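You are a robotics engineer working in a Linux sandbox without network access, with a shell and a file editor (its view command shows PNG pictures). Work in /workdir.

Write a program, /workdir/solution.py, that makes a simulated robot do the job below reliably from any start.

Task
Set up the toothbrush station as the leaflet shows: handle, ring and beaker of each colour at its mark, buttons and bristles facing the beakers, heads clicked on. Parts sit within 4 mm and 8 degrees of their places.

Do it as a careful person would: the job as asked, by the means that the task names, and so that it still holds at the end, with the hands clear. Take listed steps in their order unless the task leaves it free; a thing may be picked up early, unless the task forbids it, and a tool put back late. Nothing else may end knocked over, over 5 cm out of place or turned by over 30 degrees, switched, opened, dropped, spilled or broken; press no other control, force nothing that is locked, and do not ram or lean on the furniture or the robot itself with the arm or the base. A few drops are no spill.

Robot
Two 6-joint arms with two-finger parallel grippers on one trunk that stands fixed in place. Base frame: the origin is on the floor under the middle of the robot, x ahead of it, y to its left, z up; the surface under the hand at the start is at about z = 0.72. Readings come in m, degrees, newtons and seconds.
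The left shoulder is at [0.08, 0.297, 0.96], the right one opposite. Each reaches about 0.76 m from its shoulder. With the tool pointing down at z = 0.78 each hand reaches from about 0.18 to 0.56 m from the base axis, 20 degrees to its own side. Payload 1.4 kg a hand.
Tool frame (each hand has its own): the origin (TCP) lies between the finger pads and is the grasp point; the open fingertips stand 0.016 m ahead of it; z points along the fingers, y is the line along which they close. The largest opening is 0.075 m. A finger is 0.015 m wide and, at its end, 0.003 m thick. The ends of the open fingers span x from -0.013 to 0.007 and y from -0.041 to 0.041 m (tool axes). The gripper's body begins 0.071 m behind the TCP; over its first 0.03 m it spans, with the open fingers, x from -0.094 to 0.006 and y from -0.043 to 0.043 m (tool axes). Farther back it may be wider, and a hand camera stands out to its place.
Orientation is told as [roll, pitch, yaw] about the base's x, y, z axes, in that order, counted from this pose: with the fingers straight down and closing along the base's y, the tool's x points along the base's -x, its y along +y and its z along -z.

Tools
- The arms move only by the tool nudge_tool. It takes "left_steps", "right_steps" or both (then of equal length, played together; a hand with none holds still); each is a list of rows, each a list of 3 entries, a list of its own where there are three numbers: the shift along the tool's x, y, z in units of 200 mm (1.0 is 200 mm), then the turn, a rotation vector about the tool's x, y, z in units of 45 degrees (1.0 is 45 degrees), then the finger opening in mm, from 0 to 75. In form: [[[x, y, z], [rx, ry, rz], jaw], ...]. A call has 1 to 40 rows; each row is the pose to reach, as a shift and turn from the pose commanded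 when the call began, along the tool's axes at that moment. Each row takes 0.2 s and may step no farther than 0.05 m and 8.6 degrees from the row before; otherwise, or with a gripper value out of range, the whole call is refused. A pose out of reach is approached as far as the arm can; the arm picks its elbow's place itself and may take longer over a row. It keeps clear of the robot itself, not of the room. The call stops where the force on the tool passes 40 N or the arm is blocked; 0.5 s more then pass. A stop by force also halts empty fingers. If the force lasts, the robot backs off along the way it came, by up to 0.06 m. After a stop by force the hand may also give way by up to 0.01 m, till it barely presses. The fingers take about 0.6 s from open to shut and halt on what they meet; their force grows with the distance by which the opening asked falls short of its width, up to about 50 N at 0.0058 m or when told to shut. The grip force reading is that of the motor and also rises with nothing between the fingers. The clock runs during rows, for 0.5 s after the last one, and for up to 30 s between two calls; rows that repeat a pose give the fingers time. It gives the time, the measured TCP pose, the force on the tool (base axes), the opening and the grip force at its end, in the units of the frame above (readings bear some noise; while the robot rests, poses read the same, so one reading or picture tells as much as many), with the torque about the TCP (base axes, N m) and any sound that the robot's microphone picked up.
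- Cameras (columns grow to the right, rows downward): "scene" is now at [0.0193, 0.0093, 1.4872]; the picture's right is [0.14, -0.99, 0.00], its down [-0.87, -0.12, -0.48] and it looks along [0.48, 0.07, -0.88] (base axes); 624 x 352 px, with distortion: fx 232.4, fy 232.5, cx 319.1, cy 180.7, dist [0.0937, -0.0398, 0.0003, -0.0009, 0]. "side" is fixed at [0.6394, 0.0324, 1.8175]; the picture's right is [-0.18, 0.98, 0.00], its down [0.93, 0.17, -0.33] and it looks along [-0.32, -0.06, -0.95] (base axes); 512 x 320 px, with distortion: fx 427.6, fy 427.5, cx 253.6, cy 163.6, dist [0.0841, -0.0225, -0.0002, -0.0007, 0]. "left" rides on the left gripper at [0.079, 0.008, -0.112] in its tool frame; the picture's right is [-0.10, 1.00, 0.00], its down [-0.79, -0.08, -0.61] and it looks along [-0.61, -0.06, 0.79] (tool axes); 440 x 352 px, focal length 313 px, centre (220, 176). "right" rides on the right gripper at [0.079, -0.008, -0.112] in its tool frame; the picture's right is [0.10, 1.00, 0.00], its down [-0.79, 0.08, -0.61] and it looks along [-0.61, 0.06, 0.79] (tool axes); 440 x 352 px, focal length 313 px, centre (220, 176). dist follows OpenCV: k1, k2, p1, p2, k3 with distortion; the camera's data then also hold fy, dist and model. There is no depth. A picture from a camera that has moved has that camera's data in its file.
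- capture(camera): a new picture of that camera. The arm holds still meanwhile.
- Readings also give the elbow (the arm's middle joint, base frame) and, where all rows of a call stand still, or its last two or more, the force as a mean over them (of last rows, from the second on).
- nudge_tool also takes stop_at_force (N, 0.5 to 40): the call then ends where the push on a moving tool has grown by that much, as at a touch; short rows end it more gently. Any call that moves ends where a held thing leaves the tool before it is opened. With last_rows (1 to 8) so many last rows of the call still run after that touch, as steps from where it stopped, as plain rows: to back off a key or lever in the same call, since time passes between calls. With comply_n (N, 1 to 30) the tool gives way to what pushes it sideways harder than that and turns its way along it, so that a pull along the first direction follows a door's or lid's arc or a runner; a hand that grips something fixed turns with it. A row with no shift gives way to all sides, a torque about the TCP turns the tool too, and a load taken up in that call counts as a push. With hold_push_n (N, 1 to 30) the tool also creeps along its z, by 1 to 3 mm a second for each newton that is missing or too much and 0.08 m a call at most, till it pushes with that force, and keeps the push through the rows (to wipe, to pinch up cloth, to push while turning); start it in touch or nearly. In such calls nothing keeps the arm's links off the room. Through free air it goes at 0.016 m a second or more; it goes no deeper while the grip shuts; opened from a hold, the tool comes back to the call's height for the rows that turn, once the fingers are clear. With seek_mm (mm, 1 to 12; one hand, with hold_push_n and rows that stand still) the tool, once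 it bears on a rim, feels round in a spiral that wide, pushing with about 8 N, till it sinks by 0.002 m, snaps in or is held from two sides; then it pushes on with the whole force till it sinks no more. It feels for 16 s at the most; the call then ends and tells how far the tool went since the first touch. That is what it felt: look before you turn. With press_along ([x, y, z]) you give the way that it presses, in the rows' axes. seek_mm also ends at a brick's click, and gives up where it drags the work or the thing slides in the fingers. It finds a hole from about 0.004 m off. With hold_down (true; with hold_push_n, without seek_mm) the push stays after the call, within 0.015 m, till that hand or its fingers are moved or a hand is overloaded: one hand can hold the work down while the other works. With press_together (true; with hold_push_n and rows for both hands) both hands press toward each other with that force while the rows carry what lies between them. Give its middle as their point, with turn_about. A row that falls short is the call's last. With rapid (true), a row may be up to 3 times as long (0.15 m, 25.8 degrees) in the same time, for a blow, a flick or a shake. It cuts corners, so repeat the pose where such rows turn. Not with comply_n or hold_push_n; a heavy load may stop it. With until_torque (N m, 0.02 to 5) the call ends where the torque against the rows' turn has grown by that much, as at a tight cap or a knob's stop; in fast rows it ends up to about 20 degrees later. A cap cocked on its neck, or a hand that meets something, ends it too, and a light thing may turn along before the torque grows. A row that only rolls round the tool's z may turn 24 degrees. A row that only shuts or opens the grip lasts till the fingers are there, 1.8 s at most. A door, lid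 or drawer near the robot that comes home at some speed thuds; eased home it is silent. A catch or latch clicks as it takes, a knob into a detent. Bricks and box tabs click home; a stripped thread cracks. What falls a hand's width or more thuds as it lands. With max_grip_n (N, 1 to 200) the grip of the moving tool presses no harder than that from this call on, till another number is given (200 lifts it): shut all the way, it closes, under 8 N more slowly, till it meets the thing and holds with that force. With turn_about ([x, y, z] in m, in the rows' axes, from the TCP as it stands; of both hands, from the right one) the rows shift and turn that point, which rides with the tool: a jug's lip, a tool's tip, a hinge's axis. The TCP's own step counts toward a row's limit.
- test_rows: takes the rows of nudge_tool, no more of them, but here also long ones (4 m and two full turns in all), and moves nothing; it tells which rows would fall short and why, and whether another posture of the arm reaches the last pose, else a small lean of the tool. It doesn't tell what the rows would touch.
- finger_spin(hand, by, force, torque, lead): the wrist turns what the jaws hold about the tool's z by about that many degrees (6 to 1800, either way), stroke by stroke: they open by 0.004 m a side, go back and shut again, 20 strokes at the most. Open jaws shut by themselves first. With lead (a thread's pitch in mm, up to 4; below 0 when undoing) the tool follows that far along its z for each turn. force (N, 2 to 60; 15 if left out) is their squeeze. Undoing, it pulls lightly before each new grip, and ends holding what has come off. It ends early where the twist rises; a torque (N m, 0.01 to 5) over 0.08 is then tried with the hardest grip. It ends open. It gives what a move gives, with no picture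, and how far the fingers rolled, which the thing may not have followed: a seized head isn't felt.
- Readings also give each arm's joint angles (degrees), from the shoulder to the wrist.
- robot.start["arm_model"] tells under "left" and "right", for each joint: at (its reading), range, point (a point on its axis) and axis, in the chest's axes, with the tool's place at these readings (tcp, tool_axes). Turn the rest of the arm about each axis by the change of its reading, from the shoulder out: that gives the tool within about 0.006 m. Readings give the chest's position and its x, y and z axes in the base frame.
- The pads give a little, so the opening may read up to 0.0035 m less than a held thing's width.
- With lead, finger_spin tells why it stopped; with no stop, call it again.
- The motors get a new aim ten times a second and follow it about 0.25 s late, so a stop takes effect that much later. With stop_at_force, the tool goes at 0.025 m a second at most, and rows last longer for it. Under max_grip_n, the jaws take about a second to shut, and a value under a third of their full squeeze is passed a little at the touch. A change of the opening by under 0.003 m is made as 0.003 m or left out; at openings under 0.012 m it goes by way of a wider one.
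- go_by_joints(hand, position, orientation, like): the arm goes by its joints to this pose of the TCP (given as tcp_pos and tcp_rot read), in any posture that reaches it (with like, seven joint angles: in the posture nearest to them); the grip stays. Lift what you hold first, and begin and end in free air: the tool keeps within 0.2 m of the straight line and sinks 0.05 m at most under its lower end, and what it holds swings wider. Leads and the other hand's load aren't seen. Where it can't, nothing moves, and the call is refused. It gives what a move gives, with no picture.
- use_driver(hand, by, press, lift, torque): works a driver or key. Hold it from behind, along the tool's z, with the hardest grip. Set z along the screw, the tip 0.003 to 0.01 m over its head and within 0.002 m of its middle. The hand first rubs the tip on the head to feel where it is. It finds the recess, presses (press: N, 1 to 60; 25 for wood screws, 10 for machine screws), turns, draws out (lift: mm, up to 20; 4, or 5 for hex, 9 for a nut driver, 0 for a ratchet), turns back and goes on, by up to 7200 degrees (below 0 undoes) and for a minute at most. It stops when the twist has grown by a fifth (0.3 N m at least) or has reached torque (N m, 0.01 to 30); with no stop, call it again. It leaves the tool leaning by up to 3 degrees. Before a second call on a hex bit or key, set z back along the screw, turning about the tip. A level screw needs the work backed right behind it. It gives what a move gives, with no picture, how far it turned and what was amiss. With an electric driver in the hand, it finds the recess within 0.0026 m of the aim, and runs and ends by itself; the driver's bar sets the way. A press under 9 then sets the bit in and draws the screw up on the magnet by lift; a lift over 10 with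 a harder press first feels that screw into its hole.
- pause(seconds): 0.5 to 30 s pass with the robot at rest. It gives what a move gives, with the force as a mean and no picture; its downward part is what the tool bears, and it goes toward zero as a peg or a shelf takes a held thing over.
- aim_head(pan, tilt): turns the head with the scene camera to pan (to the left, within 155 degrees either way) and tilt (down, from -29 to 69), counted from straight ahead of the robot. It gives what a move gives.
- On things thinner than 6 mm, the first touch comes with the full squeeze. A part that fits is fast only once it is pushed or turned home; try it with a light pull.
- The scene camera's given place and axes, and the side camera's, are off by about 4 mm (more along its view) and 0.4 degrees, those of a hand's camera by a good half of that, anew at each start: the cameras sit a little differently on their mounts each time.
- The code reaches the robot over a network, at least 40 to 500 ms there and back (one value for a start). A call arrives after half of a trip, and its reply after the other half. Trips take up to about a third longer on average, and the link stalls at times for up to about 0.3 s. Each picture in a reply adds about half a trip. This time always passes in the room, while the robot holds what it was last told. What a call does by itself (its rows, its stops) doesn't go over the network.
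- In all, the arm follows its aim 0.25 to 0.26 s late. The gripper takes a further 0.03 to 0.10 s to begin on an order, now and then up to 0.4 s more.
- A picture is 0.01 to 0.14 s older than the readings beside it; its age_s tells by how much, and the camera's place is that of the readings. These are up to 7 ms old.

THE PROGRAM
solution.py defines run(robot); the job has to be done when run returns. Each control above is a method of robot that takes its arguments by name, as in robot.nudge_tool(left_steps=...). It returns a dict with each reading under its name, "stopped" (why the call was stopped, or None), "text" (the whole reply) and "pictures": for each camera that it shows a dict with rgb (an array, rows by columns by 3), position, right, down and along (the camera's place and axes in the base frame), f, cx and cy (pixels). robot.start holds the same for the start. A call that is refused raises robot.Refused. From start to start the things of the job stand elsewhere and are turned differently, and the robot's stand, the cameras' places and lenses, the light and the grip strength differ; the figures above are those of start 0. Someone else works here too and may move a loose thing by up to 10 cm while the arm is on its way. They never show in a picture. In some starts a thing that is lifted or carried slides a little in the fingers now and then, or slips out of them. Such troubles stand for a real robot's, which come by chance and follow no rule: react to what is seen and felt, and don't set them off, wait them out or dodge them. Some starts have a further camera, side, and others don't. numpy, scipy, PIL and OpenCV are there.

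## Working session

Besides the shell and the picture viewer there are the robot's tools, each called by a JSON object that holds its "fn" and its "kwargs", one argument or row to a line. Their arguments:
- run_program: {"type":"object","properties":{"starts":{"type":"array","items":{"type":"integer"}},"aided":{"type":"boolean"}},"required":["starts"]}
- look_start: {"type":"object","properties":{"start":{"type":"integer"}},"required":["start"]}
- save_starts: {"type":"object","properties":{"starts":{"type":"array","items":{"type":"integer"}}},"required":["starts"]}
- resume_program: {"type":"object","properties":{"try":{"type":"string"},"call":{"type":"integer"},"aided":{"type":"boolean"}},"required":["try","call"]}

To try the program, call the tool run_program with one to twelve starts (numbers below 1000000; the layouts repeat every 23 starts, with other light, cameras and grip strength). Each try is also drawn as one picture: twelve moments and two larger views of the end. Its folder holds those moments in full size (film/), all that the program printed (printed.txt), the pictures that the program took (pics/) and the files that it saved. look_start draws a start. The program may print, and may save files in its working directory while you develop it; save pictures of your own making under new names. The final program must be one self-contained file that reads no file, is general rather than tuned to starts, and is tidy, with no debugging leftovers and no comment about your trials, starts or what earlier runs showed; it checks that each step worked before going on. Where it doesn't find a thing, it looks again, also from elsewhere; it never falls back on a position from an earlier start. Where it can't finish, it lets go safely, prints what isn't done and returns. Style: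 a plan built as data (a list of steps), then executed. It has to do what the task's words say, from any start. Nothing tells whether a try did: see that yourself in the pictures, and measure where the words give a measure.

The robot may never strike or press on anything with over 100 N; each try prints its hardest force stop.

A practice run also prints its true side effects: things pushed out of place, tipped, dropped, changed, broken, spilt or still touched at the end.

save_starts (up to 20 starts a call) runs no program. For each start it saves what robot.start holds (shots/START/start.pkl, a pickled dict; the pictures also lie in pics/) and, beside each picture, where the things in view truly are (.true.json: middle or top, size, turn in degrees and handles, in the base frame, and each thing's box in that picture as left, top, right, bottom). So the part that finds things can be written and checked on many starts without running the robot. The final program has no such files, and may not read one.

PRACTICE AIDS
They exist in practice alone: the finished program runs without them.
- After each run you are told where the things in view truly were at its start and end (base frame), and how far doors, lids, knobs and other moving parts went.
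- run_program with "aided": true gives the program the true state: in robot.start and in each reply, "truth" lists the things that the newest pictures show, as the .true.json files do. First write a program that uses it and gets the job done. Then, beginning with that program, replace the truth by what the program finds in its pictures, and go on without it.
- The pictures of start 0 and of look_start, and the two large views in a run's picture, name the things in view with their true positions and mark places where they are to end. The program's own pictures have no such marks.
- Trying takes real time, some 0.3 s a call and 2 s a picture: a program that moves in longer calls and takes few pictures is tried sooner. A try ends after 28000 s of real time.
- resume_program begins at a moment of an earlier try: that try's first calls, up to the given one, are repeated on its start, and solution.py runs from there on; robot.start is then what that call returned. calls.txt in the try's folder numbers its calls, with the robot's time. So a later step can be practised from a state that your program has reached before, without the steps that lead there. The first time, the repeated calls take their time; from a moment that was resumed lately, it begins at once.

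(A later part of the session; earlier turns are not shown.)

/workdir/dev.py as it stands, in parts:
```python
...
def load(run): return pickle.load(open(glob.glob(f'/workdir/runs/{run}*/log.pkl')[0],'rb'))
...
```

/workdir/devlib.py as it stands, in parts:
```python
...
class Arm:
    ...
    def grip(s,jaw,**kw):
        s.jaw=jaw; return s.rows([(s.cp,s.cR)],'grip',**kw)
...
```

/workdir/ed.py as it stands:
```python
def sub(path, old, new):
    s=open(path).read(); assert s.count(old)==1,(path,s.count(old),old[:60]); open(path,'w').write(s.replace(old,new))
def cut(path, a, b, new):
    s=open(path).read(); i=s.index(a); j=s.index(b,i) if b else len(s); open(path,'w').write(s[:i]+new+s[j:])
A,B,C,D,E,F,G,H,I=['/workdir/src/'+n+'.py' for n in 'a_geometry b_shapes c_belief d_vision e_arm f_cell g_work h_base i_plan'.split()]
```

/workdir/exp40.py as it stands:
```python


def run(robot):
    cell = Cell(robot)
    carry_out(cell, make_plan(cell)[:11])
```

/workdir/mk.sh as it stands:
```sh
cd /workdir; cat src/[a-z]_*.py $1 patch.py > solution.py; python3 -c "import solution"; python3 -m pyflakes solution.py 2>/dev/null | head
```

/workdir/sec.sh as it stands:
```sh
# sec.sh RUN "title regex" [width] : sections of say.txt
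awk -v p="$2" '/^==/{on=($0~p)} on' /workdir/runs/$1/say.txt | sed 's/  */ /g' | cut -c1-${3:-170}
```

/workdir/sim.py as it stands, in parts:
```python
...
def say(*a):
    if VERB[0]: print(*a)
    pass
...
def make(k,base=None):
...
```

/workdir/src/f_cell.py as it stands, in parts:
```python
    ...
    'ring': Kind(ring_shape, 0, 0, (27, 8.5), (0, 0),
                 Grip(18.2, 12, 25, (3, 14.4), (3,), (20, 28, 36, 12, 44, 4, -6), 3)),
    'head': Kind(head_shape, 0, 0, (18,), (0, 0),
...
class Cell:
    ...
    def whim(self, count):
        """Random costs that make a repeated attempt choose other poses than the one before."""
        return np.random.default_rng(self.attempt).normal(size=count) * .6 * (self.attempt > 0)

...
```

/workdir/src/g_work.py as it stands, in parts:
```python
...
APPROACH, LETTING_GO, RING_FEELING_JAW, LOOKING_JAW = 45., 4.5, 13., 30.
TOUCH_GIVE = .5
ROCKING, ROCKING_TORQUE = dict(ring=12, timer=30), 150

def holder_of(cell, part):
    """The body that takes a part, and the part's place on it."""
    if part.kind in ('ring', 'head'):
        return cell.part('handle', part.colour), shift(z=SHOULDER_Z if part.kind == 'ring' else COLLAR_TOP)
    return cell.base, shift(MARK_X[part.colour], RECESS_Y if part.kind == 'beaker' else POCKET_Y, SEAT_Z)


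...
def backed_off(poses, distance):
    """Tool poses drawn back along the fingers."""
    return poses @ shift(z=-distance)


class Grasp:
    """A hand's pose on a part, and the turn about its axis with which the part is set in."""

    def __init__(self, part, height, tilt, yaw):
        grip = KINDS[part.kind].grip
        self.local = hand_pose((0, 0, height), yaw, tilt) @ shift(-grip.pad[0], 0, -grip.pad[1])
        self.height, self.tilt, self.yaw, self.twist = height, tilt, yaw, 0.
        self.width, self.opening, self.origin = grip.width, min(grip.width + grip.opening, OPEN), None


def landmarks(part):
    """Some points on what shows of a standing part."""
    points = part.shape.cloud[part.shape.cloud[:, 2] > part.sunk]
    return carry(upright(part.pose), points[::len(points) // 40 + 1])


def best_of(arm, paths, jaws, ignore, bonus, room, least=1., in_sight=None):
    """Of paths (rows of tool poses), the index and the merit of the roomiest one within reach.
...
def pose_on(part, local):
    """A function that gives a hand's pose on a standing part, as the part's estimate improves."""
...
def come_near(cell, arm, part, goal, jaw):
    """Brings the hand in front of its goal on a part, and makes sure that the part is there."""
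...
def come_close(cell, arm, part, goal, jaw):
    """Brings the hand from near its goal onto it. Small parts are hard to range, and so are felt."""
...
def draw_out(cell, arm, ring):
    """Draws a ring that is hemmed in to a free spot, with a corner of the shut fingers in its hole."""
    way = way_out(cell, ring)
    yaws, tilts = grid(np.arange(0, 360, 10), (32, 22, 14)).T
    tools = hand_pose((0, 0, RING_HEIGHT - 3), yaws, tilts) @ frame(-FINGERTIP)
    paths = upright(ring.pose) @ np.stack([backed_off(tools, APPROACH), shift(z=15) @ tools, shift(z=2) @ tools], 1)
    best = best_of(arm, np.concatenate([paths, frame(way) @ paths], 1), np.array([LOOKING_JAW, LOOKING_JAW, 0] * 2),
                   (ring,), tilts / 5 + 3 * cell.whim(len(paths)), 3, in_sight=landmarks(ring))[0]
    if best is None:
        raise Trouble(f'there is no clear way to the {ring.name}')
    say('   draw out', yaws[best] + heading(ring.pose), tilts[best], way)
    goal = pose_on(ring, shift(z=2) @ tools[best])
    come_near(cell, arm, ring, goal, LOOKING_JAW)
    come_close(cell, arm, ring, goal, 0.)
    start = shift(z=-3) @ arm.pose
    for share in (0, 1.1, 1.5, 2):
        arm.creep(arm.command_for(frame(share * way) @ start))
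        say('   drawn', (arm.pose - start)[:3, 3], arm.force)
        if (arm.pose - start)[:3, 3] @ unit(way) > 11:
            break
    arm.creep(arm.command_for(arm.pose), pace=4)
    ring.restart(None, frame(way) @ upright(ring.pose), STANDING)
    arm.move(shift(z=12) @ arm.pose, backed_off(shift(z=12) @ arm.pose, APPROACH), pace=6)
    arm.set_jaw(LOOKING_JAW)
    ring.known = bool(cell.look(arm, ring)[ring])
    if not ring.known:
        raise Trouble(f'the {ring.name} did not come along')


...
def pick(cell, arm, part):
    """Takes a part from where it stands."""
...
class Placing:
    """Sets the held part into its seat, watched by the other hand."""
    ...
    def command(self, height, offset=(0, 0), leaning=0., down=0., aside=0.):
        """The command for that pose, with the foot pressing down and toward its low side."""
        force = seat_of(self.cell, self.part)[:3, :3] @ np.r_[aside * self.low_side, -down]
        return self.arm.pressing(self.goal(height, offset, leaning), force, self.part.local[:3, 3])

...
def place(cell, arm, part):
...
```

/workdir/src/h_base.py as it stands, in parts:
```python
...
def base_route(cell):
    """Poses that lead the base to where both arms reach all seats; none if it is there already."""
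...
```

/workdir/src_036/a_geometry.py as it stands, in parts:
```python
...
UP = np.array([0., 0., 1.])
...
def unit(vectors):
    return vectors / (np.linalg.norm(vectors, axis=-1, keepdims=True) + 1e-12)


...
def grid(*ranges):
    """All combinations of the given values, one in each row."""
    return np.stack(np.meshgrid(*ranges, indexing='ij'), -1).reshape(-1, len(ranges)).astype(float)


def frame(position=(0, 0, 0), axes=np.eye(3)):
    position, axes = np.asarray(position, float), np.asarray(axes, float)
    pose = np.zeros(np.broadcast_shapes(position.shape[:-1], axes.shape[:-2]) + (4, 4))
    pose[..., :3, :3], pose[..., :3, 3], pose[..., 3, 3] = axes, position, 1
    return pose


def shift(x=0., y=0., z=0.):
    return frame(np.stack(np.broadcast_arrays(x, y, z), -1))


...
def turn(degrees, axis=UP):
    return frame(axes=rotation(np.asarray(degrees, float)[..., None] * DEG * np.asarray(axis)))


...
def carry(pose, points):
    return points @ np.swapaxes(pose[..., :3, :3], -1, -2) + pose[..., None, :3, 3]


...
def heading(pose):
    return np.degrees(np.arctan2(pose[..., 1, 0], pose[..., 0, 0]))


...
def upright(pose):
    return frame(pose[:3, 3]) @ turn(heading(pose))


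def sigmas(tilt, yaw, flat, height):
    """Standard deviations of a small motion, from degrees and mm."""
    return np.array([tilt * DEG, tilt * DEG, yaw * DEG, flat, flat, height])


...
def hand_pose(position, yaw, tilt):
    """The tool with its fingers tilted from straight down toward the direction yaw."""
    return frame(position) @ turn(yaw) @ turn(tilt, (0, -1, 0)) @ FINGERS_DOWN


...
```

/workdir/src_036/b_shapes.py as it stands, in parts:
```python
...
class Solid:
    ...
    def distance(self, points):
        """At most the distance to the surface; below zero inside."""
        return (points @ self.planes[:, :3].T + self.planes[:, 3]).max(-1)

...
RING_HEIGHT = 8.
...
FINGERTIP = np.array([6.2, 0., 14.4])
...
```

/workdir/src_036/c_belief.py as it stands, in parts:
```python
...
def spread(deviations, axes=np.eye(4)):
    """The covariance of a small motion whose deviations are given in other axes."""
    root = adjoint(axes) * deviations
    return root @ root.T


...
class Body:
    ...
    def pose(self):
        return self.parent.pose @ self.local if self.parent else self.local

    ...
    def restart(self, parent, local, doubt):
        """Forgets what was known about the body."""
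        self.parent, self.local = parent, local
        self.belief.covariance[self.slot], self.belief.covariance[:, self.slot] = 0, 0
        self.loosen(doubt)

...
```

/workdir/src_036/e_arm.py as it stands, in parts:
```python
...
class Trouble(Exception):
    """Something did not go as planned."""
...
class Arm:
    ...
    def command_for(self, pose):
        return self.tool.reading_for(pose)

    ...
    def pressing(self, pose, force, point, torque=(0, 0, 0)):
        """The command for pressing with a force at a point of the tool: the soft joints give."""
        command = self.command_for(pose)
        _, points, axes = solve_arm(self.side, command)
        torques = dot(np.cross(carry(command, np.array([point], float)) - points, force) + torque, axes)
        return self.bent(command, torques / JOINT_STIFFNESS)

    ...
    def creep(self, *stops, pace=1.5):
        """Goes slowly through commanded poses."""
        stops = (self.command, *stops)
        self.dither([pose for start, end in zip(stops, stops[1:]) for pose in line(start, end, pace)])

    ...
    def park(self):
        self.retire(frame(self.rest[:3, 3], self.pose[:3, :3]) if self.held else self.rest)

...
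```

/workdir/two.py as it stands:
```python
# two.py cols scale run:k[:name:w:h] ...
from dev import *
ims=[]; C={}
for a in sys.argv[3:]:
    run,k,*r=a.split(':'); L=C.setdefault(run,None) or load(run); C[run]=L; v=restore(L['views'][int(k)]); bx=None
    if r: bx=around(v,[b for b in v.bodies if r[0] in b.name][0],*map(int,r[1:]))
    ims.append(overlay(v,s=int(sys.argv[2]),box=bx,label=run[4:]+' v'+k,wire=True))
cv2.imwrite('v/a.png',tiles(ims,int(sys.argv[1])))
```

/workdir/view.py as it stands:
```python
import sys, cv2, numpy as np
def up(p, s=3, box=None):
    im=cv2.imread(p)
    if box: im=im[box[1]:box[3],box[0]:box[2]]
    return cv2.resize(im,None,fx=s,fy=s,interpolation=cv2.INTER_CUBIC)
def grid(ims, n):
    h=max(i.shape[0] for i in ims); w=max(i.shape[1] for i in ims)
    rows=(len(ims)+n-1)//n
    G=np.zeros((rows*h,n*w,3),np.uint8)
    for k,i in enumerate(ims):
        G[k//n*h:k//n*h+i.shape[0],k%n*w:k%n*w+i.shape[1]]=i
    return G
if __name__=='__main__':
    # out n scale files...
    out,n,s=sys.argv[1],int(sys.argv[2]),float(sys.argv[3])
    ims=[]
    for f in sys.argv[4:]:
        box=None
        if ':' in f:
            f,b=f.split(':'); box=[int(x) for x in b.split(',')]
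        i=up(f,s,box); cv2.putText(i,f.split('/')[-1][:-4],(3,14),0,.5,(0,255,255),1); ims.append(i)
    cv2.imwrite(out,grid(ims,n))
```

{"fn": "run_program", "kwargs": {
  "starts": [317,340,363],
  "aided": true
}}

```text
start 317: the program ran to its end; ended at 797 s after 347 calls; force stops 0; side effects: none; picture: runs/040_start317/film.png
truly, at the start (base frame, m): toothbrush station base middle [0.438, -0.055, 0.737], turned -90.0 degrees; blue brush handle middle [0.47, 0.234, 0.796], turned -90.0 degrees; blue marker ring middle [0.225, 0.268, 0.724], turned -156.0 degrees; pink brush handle middle [0.47, 0.358, 0.796], turned -90.0 degrees; pink marker ring middle [0.335, 0.19, 0.729], turned 117.0 degrees; green brush handle middle [0.47, 0.172, 0.796], turned -90.0 degrees; green marker ring middle [0.25, 0.322, 0.729], turned -126.0 degrees; yellow brush handle middle [0.47, 0.296, 0.796], turned -90.0 degrees; yellow marker ring middle [0.262, 0.231, 0.729], turned 93.0 degrees; blue rinsing beaker middle [0.385, -0.42, 0.764], turned -90.0 degrees; pink rinsing beaker middle [0.29, -0.31, 0.764], turned -90.0 degrees; green rinsing beaker middle [0.385, -0.31, 0.764], turned -90.0 degrees; yellow rinsing beaker middle [0.29, -0.42, 0.764], turned -90.0 degrees; mint toothpaste dispenser middle [0.478, -0.44, 0.779], turned -90.0 degrees; sand timer middle [0.478, -0.365, 0.766], turned -90.0 degrees; orange toothpaste dispenser middle [0.478, -0.29, 0.779], turned -90.0 degrees
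truly, at the end (base frame, m): toothbrush station base middle [0.386, -0.046, 0.737], turned -89.0 degrees; blue brush handle middle [0.425, 0.066, 0.801], turned -89.0 degrees; blue marker ring middle [0.225, 0.268, 0.724], turned -156.0 degrees; pink brush handle middle [0.426, -0.008, 0.801], turned -89.0 degrees; pink marker ring middle [0.426, -0.008, 0.85], turned 149.0 degrees; green brush handle middle [0.426, -0.082, 0.801], turned -87.0 degrees; green marker ring middle [0.427, -0.082, 0.85], turned -53.0 degrees; yellow brush handle middle [0.428, -0.156, 0.801], turned -89.0 degrees; yellow marker ring middle [0.428, -0.156, 0.85], turned 151.0 degrees; blue rinsing beaker middle [0.385, -0.42, 0.764], turned -90.0 degrees; pink rinsing beaker middle [0.29, -0.31, 0.764], turned -90.0 degrees; green rinsing beaker middle [0.385, -0.31, 0.764], turned -90.0 degrees; yellow rinsing beaker middle [0.29, -0.42, 0.764], turned -90.0 degrees; mint toothpaste dispenser middle [0.478, -0.44, 0.779], turned -90.0 degrees; sand timer middle [0.478, -0.365, 0.766], turned -90.0 degrees; orange toothpaste dispenser middle [0.478, -0.29, 0.779], turned -90.0 degrees
Not done: set in the blue ring (there is no clear way to the blue ring)
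real 857s cpu 69s

start 340: the program ran to its end; ended at 873 s after 393 calls; force stops 0; side effects: none; picture: runs/040_start340/film.png
truly, at the start (base frame, m): toothbrush station base middle [0.438, -0.055, 0.737], turned -90.0 degrees; blue brush handle middle [0.47, 0.234, 0.796], turned -90.0 degrees; blue marker ring middle [0.225, 0.268, 0.724], turned -156.0 degrees; pink brush handle middle [0.47, 0.358, 0.796], turned -90.0 degrees; pink marker ring middle [0.335, 0.19, 0.729], turned 117.0 degrees; green brush handle middle [0.47, 0.172, 0.796], turned -90.0 degrees; green marker ring middle [0.25, 0.322, 0.729], turned -126.0 degrees; yellow brush handle middle [0.47, 0.296, 0.796], turned -90.0 degrees; yellow marker ring middle [0.262, 0.231, 0.729], turned 93.0 degrees; blue rinsing beaker middle [0.385, -0.42, 0.764], turned -90.0 degrees; pink rinsing beaker middle [0.29, -0.31, 0.764], turned -90.0 degrees; green rinsing beaker middle [0.385, -0.31, 0.764], turned -90.0 degrees; yellow rinsing beaker middle [0.29, -0.42, 0.764], turned -90.0 degrees; mint toothpaste dispenser middle [0.478, -0.44, 0.779], turned -90.0 degrees; sand timer middle [0.478, -0.365, 0.766], turned -90.0 degrees; orange toothpaste dispenser middle [0.478, -0.29, 0.779], turned -90.0 degrees
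truly, at the end (base frame, m): toothbrush station base middle [0.4, -0.036, 0.737], turned -89.0 degrees; blue brush handle middle [0.438, 0.075, 0.801], turned -87.0 degrees; blue marker ring middle [0.438, 0.075, 0.85], turned -67.0 degrees; pink brush handle middle [0.44, 0.001, 0.801], turned -89.0 degrees; pink marker ring middle [0.44, 0.001, 0.85], turned 152.0 degrees; green brush handle middle [0.441, -0.073, 0.801], turned -89.0 degrees; green marker ring middle [0.441, -0.073, 0.85], turned -7.0 degrees; yellow brush handle middle [0.442, -0.147, 0.801], turned -88.0 degrees; yellow marker ring middle [0.442, -0.147, 0.85], turned 129.0 degrees; blue rinsing beaker middle [0.385, -0.42, 0.764], turned -90.0 degrees; pink rinsing beaker middle [0.29, -0.31, 0.764], turned -90.0 degrees; green rinsing beaker middle [0.385, -0.31, 0.764], turned -90.0 degrees; yellow rinsing beaker middle [0.29, -0.42, 0.764], turned -90.0 degrees; mint toothpaste dispenser middle [0.478, -0.44, 0.779], turned -90.0 degrees; sand timer middle [0.478, -0.365, 0.766], turned -90.0 degrees; orange toothpaste dispenser middle [0.478, -0.29, 0.779], turned -90.0 degrees
real 929s cpu 46s

start 363: the program ran to its end; ended at 738 s after 334 calls; force stops 0; side effects: none; picture: runs/040_start363/film.png
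truly, at the start (base frame, m): toothbrush station base middle [0.438, -0.055, 0.737], turned -90.0 degrees; blue brush handle middle [0.47, 0.234, 0.796], turned -90.0 degrees; blue marker ring middle [0.225, 0.268, 0.724], turned -156.0 degrees; pink brush handle middle [0.47, 0.358, 0.796], turned -90.0 degrees; pink marker ring middle [0.335, 0.19, 0.729], turned 117.0 degrees; green brush handle middle [0.47, 0.172, 0.796], turned -90.0 degrees; green marker ring middle [0.25, 0.322, 0.729], turned -126.0 degrees; yellow brush handle middle [0.47, 0.296, 0.796], turned -90.0 degrees; yellow marker ring middle [0.262, 0.231, 0.729], turned 93.0 degrees; blue rinsing beaker middle [0.385, -0.42, 0.764], turned -90.0 degrees; pink rinsing beaker middle [0.29, -0.31, 0.764], turned -90.0 degrees; green rinsing beaker middle [0.385, -0.31, 0.764], turned -90.0 degrees; yellow rinsing beaker middle [0.29, -0.42, 0.764], turned -90.0 degrees; mint toothpaste dispenser middle [0.478, -0.44, 0.779], turned -90.0 degrees; sand timer middle [0.478, -0.365, 0.766], turned -90.0 degrees; orange toothpaste dispenser middle [0.478, -0.29, 0.779], turned -90.0 degrees
truly, at the end (base frame, m): toothbrush station base middle [0.401, -0.042, 0.737], turned -90.0 degrees; blue brush handle middle [0.44, 0.069, 0.801], turned -90.0 degrees; blue marker ring middle [0.225, 0.268, 0.724], turned -156.0 degrees; pink brush handle middle [0.44, -0.005, 0.801], turned -90.0 degrees; pink marker ring middle [0.44, -0.005, 0.85], turned 146.0 degrees; green brush handle middle [0.441, -0.078, 0.801], turned -88.0 degrees; green marker ring middle [0.441, -0.079, 0.85], turned -67.0 degrees; yellow brush handle middle [0.442, -0.153, 0.801], turned -89.0 degrees; yellow marker ring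 middle [0.442, -0.153, 0.85], turned 145.0 degrees; blue rinsing beaker middle [0.385, -0.42, 0.764], turned -90.0 degrees; pink rinsing beaker middle [0.29, -0.31, 0.764], turned -90.0 degrees; green rinsing beaker middle [0.385, -0.31, 0.764], turned -90.0 degrees; yellow rinsing beaker middle [0.29, -0.42, 0.764], turned -90.0 degrees; mint toothpaste dispenser middle [0.478, -0.44, 0.779], turned -90.0 degrees; sand timer middle [0.478, -0.365, 0.766], turned -90.0 degrees; orange toothpaste dispenser middle [0.478, -0.29, 0.779], turned -90.0 degrees
Not done: set in the blue ring (there is no clear way to the blue ring)
real 827s cpu 71s
```

```bash
cd /workdir && sh sec.sh 040_start340 "blue ring" 170 | grep -v vantage | head -60; sed -n '/^def joint_slack/,/^$/p' src/a_geometry.py
```

```text
== set in the blue ring 0 387s
 #176 v59 L: base n157 0.94 x1 d1.1; left tray n223 0.99 x1 d0.6
 draw out 87.13276141049117 14.0 [-14. 0. 0.]
 #179 v60 L: left tray n166 0.96 x4 d1.8; blue ring n36 0.97 x6 d4.5
 felt 2.4 lag 7.0
 #185 v61 L: blue ring n42 0.93 x0 d0.5
 drawn [ 0.2 -0.4 2.5] [-1. 1.3 8.9]
 drawn [-2.8 -1.2 2.5] [2. 1.2 6. ]
 drawn [-2.9 -1.2 2.5] [1.5 1.3 7.2]
 drawn [-2.9 -1.2 2.5] [1.4 0.4 6.4]
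 #196 v62 L: blue ring n37 0.92 x0 d2.1
 grasp 3 20 369.76540097003584 80.0
 #200 v63 L: base n143 0.95 x1 d0.8; left tray MISS n110 0.32 x3/n114 0.99 x2 d10.0; blue ring n36 1.00 x2 d1.4
 felt 1.1 lag 5.6
 #206 v64 L: base n133 0.83 x0 d0.4; blue ring n42 0.95 x2 d0.9
 miss [-0.2 -0.3 -1. ] width 16.8 18.2
 pull [ 0. 1.1 -2.5] rise [ 0.3 -0.2 7.7] w 16.8
 lifted lag 1.0
 #213 v65 L: base n201 0.95 x1 d1.1; blue ring n30 1.00 x0 d0.6
 #215 v66 R: blue handle n68 0.90 x3 d2.0; pink handle n47 0.89 x0 d0.3; finger n30 0.87 x0 d0.7; finger n29 0.90 x1 d0.4; blue ring n21 1.00 x1 d0.9
 #217 v67 L: base n191 1.00 x1 d0.9; blue handle n107 0.91 x1 d0.3; pink handle n105 0.82 x1 d0.3; green handle n36 1.00 x0 d0.1; blue ring n31 0.90 x0 d0.2
 #218 v68 R: blue handle n70 0.90 x0 d0.3; pink handle n46 0.93 x0 d0.2; finger n50 0.78 x3 d1.2; blue ring n22 0.86 x0 d0.4
 #221 v69 L: base n111 1.00 x0 d0.2; blue handle n102 0.91 x1 d0.3; pink handle n113 0.70 x0/n113 0.70 x0 d0.2; green handle n16 1.00 x0 d0.2; blue ring n31 0.87 x0 d0.1
 #223 v70 R: blue handle n71 0.94 x0 d0.3; pink handle n46 0.93 x0 d0.2; finger n18 1.00 x1 d0.4; finger n49 0.88 x3 d1.0; blue ring n25 0.60 x0/n24 0.58 x0 d0.3
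 above [-0.3 0. 29.8] rot [-0.1 -0. 79.6]
 peck [0. 0.] -> [-0.3 -0.4 20. ] [0.7 0.5 0. ]
 #229 v71 R: blue handle n67 0.94 x0 d0.2; pink handle n46 0.93 x0 d0.2; finger n16 0.94 x0 d0.3; finger n46 0.83 x1 d0.7; blue ring n22 0.73 x0 d0.1
 above [-0.2 0. 11. ] rot [ 0.1 -0. 79.8]
 peck [0. 0.] -> [0.4 0.2 2.8] [ 0.9 -1.2 0.8]
 push 2 [ 0.2 -1.1 -1.3] [-0. 0.1 79.9] [-0.4 -0.1 1.1]
 #236 v72 R: blue handle n58 0.95 x1 d0.4; pink handle n45 0.91 x0 d0.2; finger n17 0.82 x0 d0.3; finger n52 0.90 x0 d0.3
 #237 v73 L: base n188 1.00 x1 d0.8; blue handle n91 0.90 x0 d0.1; pink handle n106 0.80 x0 d0.1; green handle n31 1.00 x0 d0.1; blue ring n14 1.00 x0 d0.4
 left [ 0.3 0. -0.8] rot [ 0.1 -0.2 79.8]
def joint_slack(side, tool):
    """Degrees left to the nearest joint limit; below zero the pose is out of reach."""
    angles = solve_arm(side, tool)[0]
    return np.minimum(angles - JOINT_RANGES[:, 0], JOINT_RANGES[:, 1] - angles).min(-1)
```

```bash
cd /workdir && python3 - <<'E'
from dev import *
L=load('040_start340')
for n,k,a,rep,cmd in L['calls']:
    if 188<=n<=195 or 198<=n<=212:
        t=rep['text'].split('\n'); t=[l for l in t if not any(l.startswith(p) for p in ('time','left_','right_','chest','head'))]
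        print(n,np.array(rep['left_tcp_pos'])*1000,rep['left_tcp_rot'],cmd[0][:3,3],' '.join(t)[:200])
E
rm -f v/a.png; python3 two.py 3 1 040_start340:61 040_start340:62 040_start340:63 040_start340:64 040_start340:65
```

```text
188 [223.5 267.8 742.9] [0.5, -14.0, 87.6] [224.1  267.86 751.8 ] left joints allow a turn about the tool's z of: [20.0, -10.0]
189 [223.7 267.4 742.4] [0.5, -14.1, 87.5] [223.83 267.97 741.59] left joints allow a turn about the tool's z of: [20.0, -10.0]
190 [220.8 266.5 742.3] [-2.1, -14.2, 88.2] [223.62 266.96 739.63] left joints allow a turn about the tool's z of: [10.0, 0.0]
191 [220.7 266.5 742.3] [-2.2, -14.2, 88.2] [208.14 266.71 739.67] left hand out of reach, approached as far as the arm can: row 4 (row 4: the arm would meet the robot's body; short by 0.005 m and 0.0 degrees) left joints allow a turn about the tool's z of: [10.0, 0.
192 [220.7 266.5 742.3] [-2.2, -14.2, 88.2] [220.84 265.67 742.07] left hand out of reach, approached as far as the arm can: row 2 (row 2: the arm would meet the robot's body; short by 0.004 m and 0.0 degrees) left joints allow a turn about the tool's z of: [10.0, 0.
193 [220.  266.2 742.3] [-2.1, -14.7, 88.0] [220.84 265.67 742.07] left joints allow a turn about the tool's z of: [10.0, 0.0]
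194 [220.  266.2 742.3] [-2.1, -14.7, 88.0] [220.84 265.67 742.07] left hand out of reach, approached as far as the arm can: row 1 (row 1: the arm would meet the robot's body; short by 0.004 m and 0.0 degrees) left joints allow a turn about the tool's z of: [10.0, 0.
195 [223.2 265.1 744. ] [-2.8, -14.7, 88.4] [220.14 265.37 742.07] left joints allow a turn about the tool's z of: [10.0, 0.0]
198 [202.8 284.5 779.3] [-3.0, -20.3, -88.3] [272.54 284.14 849.3 ] left joints allow a turn about the tool's z of: [0.0, 0.0]
199 [202.2 285.  777.5] [-3.1, -20.4, -88.2] [212.39 283.73 779.51] left joints allow a turn about the tool's z of: [0.0, 0.0]
201 [210.1 267.6 757.5] [-0.6, -20.6, -89.4] [203.27 284.15 777.46] left joints allow a turn about the tool's z of: [0.0, -20.0]
202 [209.  267.8 749.6] [-0.9, -20.3, -89.4] [210.69 267.36 756.91] left joints allow a turn about the tool's z of: [0.0, -20.0]
203 [210.4 267.7 743.9] [-1.0, -20.5, -89.3] [209.19 267.03 749.38] left joints allow a turn about the tool's z of: [0.0, -20.0]
204 [209.2 267.9 750.4] [-0.7, -20.2, -89.4] [208.98 266.99 737.92] left joints allow a turn about the tool's z of: [0.0, -20.0]
205 [209.6 268.  750.4] [-0.6, -20.2, -89.3] [209.06 267.15 749.9 ] left joints allow a turn about the tool's z of: [0.0, -20.0]
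207 [209.7 268.  750.4] [-0.6, -20.2, -89.3] [209.06 267.15 749.9 ] left joints allow a turn about the tool's z of: [0.0, -20.0]
208 [210.5 269.1 747.8] [0.1, -20.3, -89.3] [209.06 267.15 749.9 ] left joints allow a turn about the tool's z of: [0.0, -20.0]
209 [210.  268.9 738.5] [-0.3, -20.6, -89.2] [210.3  268.19 747.5 ] left joints allow a turn about the tool's z of: [0.0, -20.0]
210 [210.7 269.4 738.6] [-0.2, -20.6, -89.4] [210.17 268.01 737.32] left joints allow a turn about the tool's z of: [0.0, -20.0]
211 [211.1 269.1 746.4] [-0.3, -20.6, -89.1] [210.17 268.01 737.32] left joints allow a turn about the tool's z of: [0.0, -20.0]
212 [210.9 269.8 776.1] [-0.4, -20.6, -89.0] [210.69 268.64 745.42] left joints allow a turn about the tool's z of: [10.0, -20.0]
```

View /workdir/v/a.png

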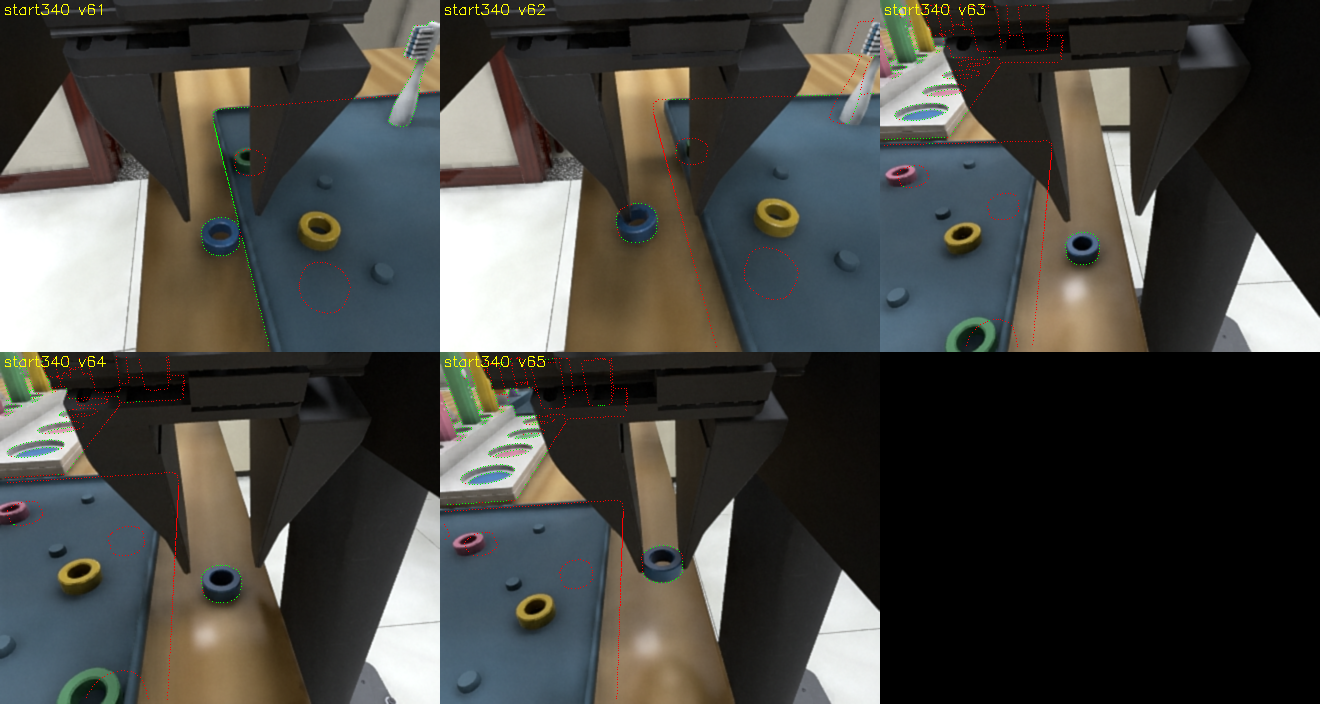

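```bash
cd /workdir && python3 - <<'E'
from ed import *
cut(G,"    yaws, tilts = grid(np.arange(0, 360, 10), (32, 22, 14)).T","    arm.creep(arm.command_for(arm.pose), pace=4)\n    ring.restart",'''    yaws, tilts, rolls = grid(np.arange(0, 360, 10), (32, 22, 14), (0, -14, 14)).T
    tools = hand_pose((0, 0, RING_HEIGHT - 3), yaws, tilts) @ turn(rolls, (1, 0, 0)) @ frame(-FINGERTIP)
    paths = upright(ring.pose) @ np.stack([backed_off(tools, APPROACH), shift(z=15) @ tools, shift(z=2) @ tools], 1)
    to_beam = cell.trunk[0].distance(carry(frame(way) @ paths[:, -1], arm.palm.shape.corners)).min(-1)
    bonus = tilts / 5 - abs(rolls) / 7 + np.minimum(to_beam, 20) / 2 + 3 * cell.whim(len(paths))
    best = best_of(arm, np.concatenate([paths, frame(way) @ paths], 1), np.array([LOOKING_JAW, LOOKING_JAW, 0] * 2),
                   (ring,), bonus, 3, in_sight=landmarks(ring))[0]
    if best is None:
        raise Trouble(f'there is no clear way to the {ring.name}')
    say('   draw out', yaws[best] + heading(ring.pose), tilts[best], rolls[best], way)
    goal = pose_on(ring, shift(z=2) @ tools[best])
    come_near(cell, arm, ring, goal, LOOKING_JAW)
    come_close(cell, arm, ring, goal, 0.)
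    arm.creep(arm.command_for(shift(z=-3) @ arm.pose))
    start = arm.pose
    for share in (1.1, 1.5, 2):
        arm.creep(arm.pressing(frame(share * way) @ start, -.7 * UP, FINGERTIP))
        say('   drawn', (arm.pose - start)[:3, 3], arm.force)
        if (arm.pose - start)[:3, 3] @ unit(way) > 12:
            break
''')
E
cat > t61.py <<'E'
from sim import *
dev.Placing.lower=lambda s: s.arm.creep(s.command(0))
dev.rock_loose=lambda *a: None
def say(*a):
    if 'draw out' in a[0]: print(*a)
dev.say=say
import __main__
rng=np.random.default_rng(0)
for trial in range(6):
    c,R=make(18)
    for a in c.arms: a.park()
    r=base_route(c); b=r[-1] if len(r) else c.base.pose; c.base.local=b
    d=frame((-5+2*trial,0,0))
    for p in c.parts+c.trays: p.local=d@p.local
    for part in c.parts[:4]:
        part.restart(holder_of(c,part)[0],holder_of(c,part)[1],spread(sigmas(1,1,1,1))); part.placed=True
    part=c.part('ring','blue'); arm=c.arms[0]; t0=time.process_time()
    for c.attempt in range(2):
        p0=part.pose[:3,3].copy()
        try: pick(c,arm,part); place(c,arm,part); break
        except Trouble as e: print('  !',part.name,e,p0,part.pose[:3,3]); arm.held=None; arm.jaw=75
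    print(trial,R.trace,round(time.process_time()-t0))
E
sed -i 's/^    if VERB\[0\]: print(\*a)/    if VERB[0] or "draw out" in a[0]: print(*a)/' sim.py; python3 t61.py
```

```text
   draw out -86.0 22.0 14.0 [-14.   0.   0.]
  ! blue ring there is no clear grasp of the blue ring [220. 268. 720.] [206. 268. 720.]
   draw out -76.0 14.0 14.0 [ 0. 14.  0.]
  ! blue ring there is no clear grasp of the blue ring [206. 268. 720.] [206. 282. 720.]
0 ['NOGRASP', 'NOGRASP', 'NOGRASP', 'NOGRASP', 'NOGRASP', 'NOGRASP'] 9
   draw out -86.0 22.0 14.0 [-14.   0.   0.]
1 ['NOGRASP', 'NOGRASP', 'bring t-6 y436>156'] 10
   draw out -86.0 22.0 14.0 [-14.   0.   0.]
2 ['NOGRASP', 'NOGRASP', 'bring t-6 y426>156'] 11
   draw out -76.0 14.0 14.0 [-14.   0.   0.]
3 ['NOGRASP', 'NOGRASP', 'bring t-6 y426>156'] 9
   draw out -76.0 22.0 14.0 [-14.   0.   0.]
4 ['NOGRASP', 'NOGRASP', 'bring t-6 y426>156'] 8
   draw out -76.0 22.0 14.0 [-14.   0.   0.]
5 ['NOGRASP', 'NOGRASP', 'bring t-6 y426>156'] 8
```

```bash
cd /workdir && python3 - <<'E'
from ed import *
sub(F,"(20, 28, 36, 12, 44, 4, -6), 3)","(20, 28, 36, 12, 44, 4, -6, -18), 3)")
sub(G,'''        self.local = hand_pose((0, 0, height), yaw, tilt) @ shift(-grip.pad[0], 0, -grip.pad[1])''','''        across = grip.pad[0] if tilt > 0 else HEEL
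        self.local = hand_pose((0, 0, height), yaw, tilt) @ shift(-across, 0, -grip.pad[1])''')
sub(G,"TOUCH_GIVE = .5\n","TOUCH_GIVE, HEEL = .5, -1.\n")
sub(G,'''    """A hand's pose on a part, and the turn about its axis with which the part is set in."""''','''    """A hand's pose on a part, and the turn about its axis with which the part is set in.

    A hand that is tilted backward takes the part with the heel of its pads, which is then lowest.
    """''')
E
python3 t61.py | grep -v "draw out"; sh mk.sh exp40.py
```

```text
0 ['NOGRASP', 'NOGRASP', 'bring t-18 y436>166'] 8
1 ['NOGRASP', 'NOGRASP', 'bring t-6 y436>156'] 11
2 ['NOGRASP', 'NOGRASP', 'bring t-18 y426>166'] 10
3 ['NOGRASP', 'NOGRASP', 'bring t-18 y426>166'] 10
4 ['NOGRASP', 'NOGRASP', 'bring t-18 y426>166'] 8
5 ['NOGRASP', 'NOGRASP', 'bring t-18 y426>166'] 9
```

{"fn": "run_program", "kwargs": {
  "starts": [317,340,363,386],
  "aided": true
}}

```text
start 317: the program ran to its end; ended at 946 s after 415 calls; force stops 0; side effects: none; picture: runs/041_start317/film.png
truly, at the start (base frame, m): toothbrush station base middle [0.438, -0.055, 0.737], turned -90.0 degrees; blue brush handle middle [0.47, 0.234, 0.796], turned -90.0 degrees; blue marker ring middle [0.225, 0.268, 0.724], turned -156.0 degrees; pink brush handle middle [0.47, 0.358, 0.796], turned -90.0 degrees; pink marker ring middle [0.335, 0.19, 0.729], turned 117.0 degrees; green brush handle middle [0.47, 0.172, 0.796], turned -90.0 degrees; green marker ring middle [0.25, 0.322, 0.729], turned -126.0 degrees; yellow brush handle middle [0.47, 0.296, 0.796], turned -90.0 degrees; yellow marker ring middle [0.262, 0.231, 0.729], turned 93.0 degrees; blue rinsing beaker middle [0.385, -0.42, 0.764], turned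 -90.0 degrees; pink rinsing beaker middle [0.29, -0.31, 0.764], turned -90.0 degrees; green rinsing beaker middle [0.385, -0.31, 0.764], turned -90.0 degrees; yellow rinsing beaker middle [0.29, -0.42, 0.764], turned -90.0 degrees; mint toothpaste dispenser middle [0.478, -0.44, 0.779], turned -90.0 degrees; sand timer middle [0.478, -0.365, 0.766], turned -90.0 degrees; orange toothpaste dispenser middle [0.478, -0.29, 0.779], turned -90.0 degrees
truly, at the end (base frame, m): toothbrush station base middle [0.385, -0.053, 0.737], turned -90.0 degrees; blue brush handle middle [0.425, 0.058, 0.801], turned -90.0 degrees; blue marker ring middle [0.425, 0.058, 0.85], turned -26.0 degrees; pink brush handle middle [0.425, -0.016, 0.801], turned -90.0 degrees; pink marker ring middle [0.426, -0.016, 0.85], turned 152.0 degrees; green brush handle middle [0.425, -0.09, 0.801], turned -90.0 degrees; green marker ring middle [0.425, -0.089, 0.85], turned -68.0 degrees; yellow brush handle middle [0.426, -0.164, 0.801], turned -87.0 degrees; yellow marker ring middle [0.426, -0.164, 0.85], turned 154.0 degrees; blue rinsing beaker middle [0.385, -0.42, 0.764], turned -90.0 degrees; pink rinsing beaker middle [0.29, -0.31, 0.764], turned -90.0 degrees; green rinsing beaker middle [0.385, -0.31, 0.764], turned -90.0 degrees; yellow rinsing beaker middle [0.29, -0.42, 0.764], turned -90.0 degrees; mint toothpaste dispenser middle [0.478, -0.44, 0.779], turned -90.0 degrees; sand timer middle [0.478, -0.365, 0.766], turned -90.0 degrees; orange toothpaste dispenser middle [0.478, -0.29, 0.779], turned -90.0 degrees
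real 1118s cpu 59s

start 340: the program ran to its end; ended at 908 s after 420 calls; force stops 0; side effects: none; picture: runs/041_start340/film.png
truly, at the start (base frame, m): toothbrush station base middle [0.438, -0.055, 0.737], turned -90.0 degrees; blue brush handle middle [0.47, 0.234, 0.796], turned -90.0 degrees; blue marker ring middle [0.225, 0.268, 0.724], turned -156.0 degrees; pink brush handle middle [0.47, 0.358, 0.796], turned -90.0 degrees; pink marker ring middle [0.335, 0.19, 0.729], turned 117.0 degrees; green brush handle middle [0.47, 0.172, 0.796], turned -90.0 degrees; green marker ring middle [0.25, 0.322, 0.729], turned -126.0 degrees; yellow brush handle middle [0.47, 0.296, 0.796], turned -90.0 degrees; yellow marker ring middle [0.262, 0.231, 0.729], turned 93.0 degrees; blue rinsing beaker middle [0.385, -0.42, 0.764], turned -90.0 degrees; pink rinsing beaker middle [0.29, -0.31, 0.764], turned -90.0 degrees; green rinsing beaker middle [0.385, -0.31, 0.764], turned -90.0 degrees; yellow rinsing beaker middle [0.29, -0.42, 0.764], turned -90.0 degrees; mint toothpaste dispenser middle [0.478, -0.44, 0.779], turned -90.0 degrees; sand timer middle [0.478, -0.365, 0.766], turned -90.0 degrees; orange toothpaste dispenser middle [0.478, -0.29, 0.779], turned -90.0 degrees
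truly, at the end (base frame, m): toothbrush station base middle [0.401, -0.034, 0.737], turned -89.0 degrees; blue brush handle middle [0.44, 0.077, 0.801], turned -89.0 degrees; blue marker ring middle [0.437, 0.037, 0.734], turned -110.0 degrees; pink brush handle middle [0.441, 0.003, 0.801], turned -89.0 degrees; pink marker ring middle [0.441, 0.002, 0.85], turned 164.0 degrees; green brush handle middle [0.442, -0.071, 0.801], turned -89.0 degrees; green marker ring middle [0.441, -0.071, 0.85], turned 21.0 degrees; yellow brush handle middle [0.443, -0.145, 0.801], turned -89.0 degrees; yellow marker ring middle [0.443, -0.145, 0.85], turned 161.0 degrees; blue rinsing beaker middle [0.385, -0.42, 0.764], turned -90.0 degrees; pink rinsing beaker middle [0.29, -0.31, 0.764], turned -90.0 degrees; green rinsing beaker middle [0.385, -0.31, 0.764], turned -90.0 degrees; yellow rinsing beaker middle [0.29, -0.42, 0.764], turned -90.0 degrees; mint toothpaste dispenser middle [0.478, -0.44, 0.779], turned -90.0 degrees; sand timer middle [0.478, -0.365, 0.766], turned -90.0 degrees; orange toothpaste dispenser middle [0.478, -0.29, 0.779], turned -90.0 degrees
Not done: set in the blue ring (there is no clear way to the blue ring)
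real 1081s cpu 58s

start 363: the program ran to its end; ended at 887 s after 413 calls; force stops 0; side effects: none; picture: runs/041_start363/film.png
truly, at the start (base frame, m): toothbrush station base middle [0.438, -0.055, 0.737], turned -90.0 degrees; blue brush handle middle [0.47, 0.234, 0.796], turned -90.0 degrees; blue marker ring middle [0.225, 0.268, 0.724], turned -156.0 degrees; pink brush handle middle [0.47, 0.358, 0.796], turned -90.0 degrees; pink marker ring middle [0.335, 0.19, 0.729], turned 117.0 degrees; green brush handle middle [0.47, 0.172, 0.796], turned -90.0 degrees; green marker ring middle [0.25, 0.322, 0.729], turned -126.0 degrees; yellow brush handle middle [0.47, 0.296, 0.796], turned -90.0 degrees; yellow marker ring middle [0.262, 0.231, 0.729], turned 93.0 degrees; blue rinsing beaker middle [0.385, -0.42, 0.764], turned -90.0 degrees; pink rinsing beaker middle [0.29, -0.31, 0.764], turned -90.0 degrees; green rinsing beaker middle [0.385, -0.31, 0.764], turned -90.0 degrees; yellow rinsing beaker middle [0.29, -0.42, 0.764], turned -90.0 degrees; mint toothpaste dispenser middle [0.478, -0.44, 0.779], turned -90.0 degrees; sand timer middle [0.478, -0.365, 0.766], turned -90.0 degrees; orange toothpaste dispenser middle [0.478, -0.29, 0.779], turned -90.0 degrees
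truly, at the end (base frame, m): toothbrush station base middle [0.401, -0.041, 0.737], turned -90.0 degrees; blue brush handle middle [0.441, 0.07, 0.801], turned -89.0 degrees; blue marker ring middle [0.441, 0.07, 0.85], turned -82.0 degrees; pink brush handle middle [0.441, -0.004, 0.801], turned -90.0 degrees; pink marker ring middle [0.442, -0.004, 0.85], turned 150.0 degrees; green brush handle middle [0.441, -0.078, 0.801], turned -89.0 degrees; green marker ring middle [0.441, -0.078, 0.85], turned 46.0 degrees; yellow brush handle middle [0.442, -0.152, 0.801], turned -89.0 degrees; yellow marker ring middle [0.442, -0.152, 0.85], turned 149.0 degrees; blue rinsing beaker middle [0.385, -0.42, 0.764], turned -90.0 degrees; pink rinsing beaker middle [0.29, -0.31, 0.764], turned -90.0 degrees; green rinsing beaker middle [0.385, -0.31, 0.764], turned -90.0 degrees; yellow rinsing beaker middle [0.29, -0.42, 0.764], turned -90.0 degrees; mint toothpaste dispenser middle [0.478, -0.44, 0.779], turned -90.0 degrees; sand timer middle [0.478, -0.365, 0.766], turned -90.0 degrees; orange toothpaste dispenser middle [0.478, -0.29, 0.779], turned -90.0 degrees
real 1056s cpu 60s

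start 386: the program ran to its end; ended at 897 s after 409 calls; force stops 0; side effects: none; picture: runs/041_start386/film.png
truly, at the start (base frame, m): toothbrush station base middle [0.438, -0.055, 0.737], turned -90.0 degrees; blue brush handle middle [0.47, 0.234, 0.796], turned -90.0 degrees; blue marker ring middle [0.225, 0.268, 0.724], turned -156.0 degrees; pink brush handle middle [0.47, 0.358, 0.796], turned -90.0 degrees; pink marker ring middle [0.335, 0.19, 0.729], turned 117.0 degrees; green brush handle middle [0.47, 0.172, 0.796], turned -90.0 degrees; green marker ring middle [0.25, 0.322, 0.729], turned -126.0 degrees; yellow brush handle middle [0.47, 0.296, 0.796], turned -90.0 degrees; yellow marker ring middle [0.262, 0.231, 0.729], turned 93.0 degrees; blue rinsing beaker middle [0.385, -0.42, 0.764], turned -90.0 degrees; pink rinsing beaker middle [0.29, -0.31, 0.764], turned -90.0 degrees; green rinsing beaker middle [0.385, -0.31, 0.764], turned -90.0 degrees; yellow rinsing beaker middle [0.29, -0.42, 0.764], turned -90.0 degrees; mint toothpaste dispenser middle [0.478, -0.44, 0.779], turned -90.0 degrees; sand timer middle [0.478, -0.365, 0.766], turned -90.0 degrees; orange toothpaste dispenser middle [0.478, -0.29, 0.779], turned -90.0 degrees
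truly, at the end (base frame, m): toothbrush station base middle [0.385, -0.05, 0.737], turned -90.0 degrees; blue brush handle middle [0.425, 0.061, 0.801], turned -89.0 degrees; blue marker ring middle [0.425, 0.061, 0.85], turned -84.0 degrees; pink brush handle middle [0.425, -0.014, 0.801], turned -90.0 degrees; pink marker ring middle [0.426, -0.014, 0.85], turned 151.0 degrees; green brush handle middle [0.425, -0.088, 0.801], turned -90.0 degrees; green marker ring middle [0.426, -0.087, 0.85], turned 24.0 degrees; yellow brush handle middle [0.426, -0.161, 0.801], turned -90.0 degrees; yellow marker ring middle [0.426, -0.161, 0.85], turned 128.0 degrees; blue rinsing beaker middle [0.385, -0.42, 0.764], turned -90.0 degrees; pink rinsing beaker middle [0.29, -0.31, 0.764], turned -90.0 degrees; green rinsing beaker middle [0.385, -0.31, 0.764], turned -90.0 degrees; yellow rinsing beaker middle [0.29, -0.42, 0.764], turned -90.0 degrees; mint toothpaste dispenser middle [0.478, -0.44, 0.779], turned -90.0 degrees; sand timer middle [0.478, -0.365, 0.766], turned -90.0 degrees; orange toothpaste dispenser middle [0.478, -0.29, 0.779], turned -90.0 degrees
real 1099s cpu 53s
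```

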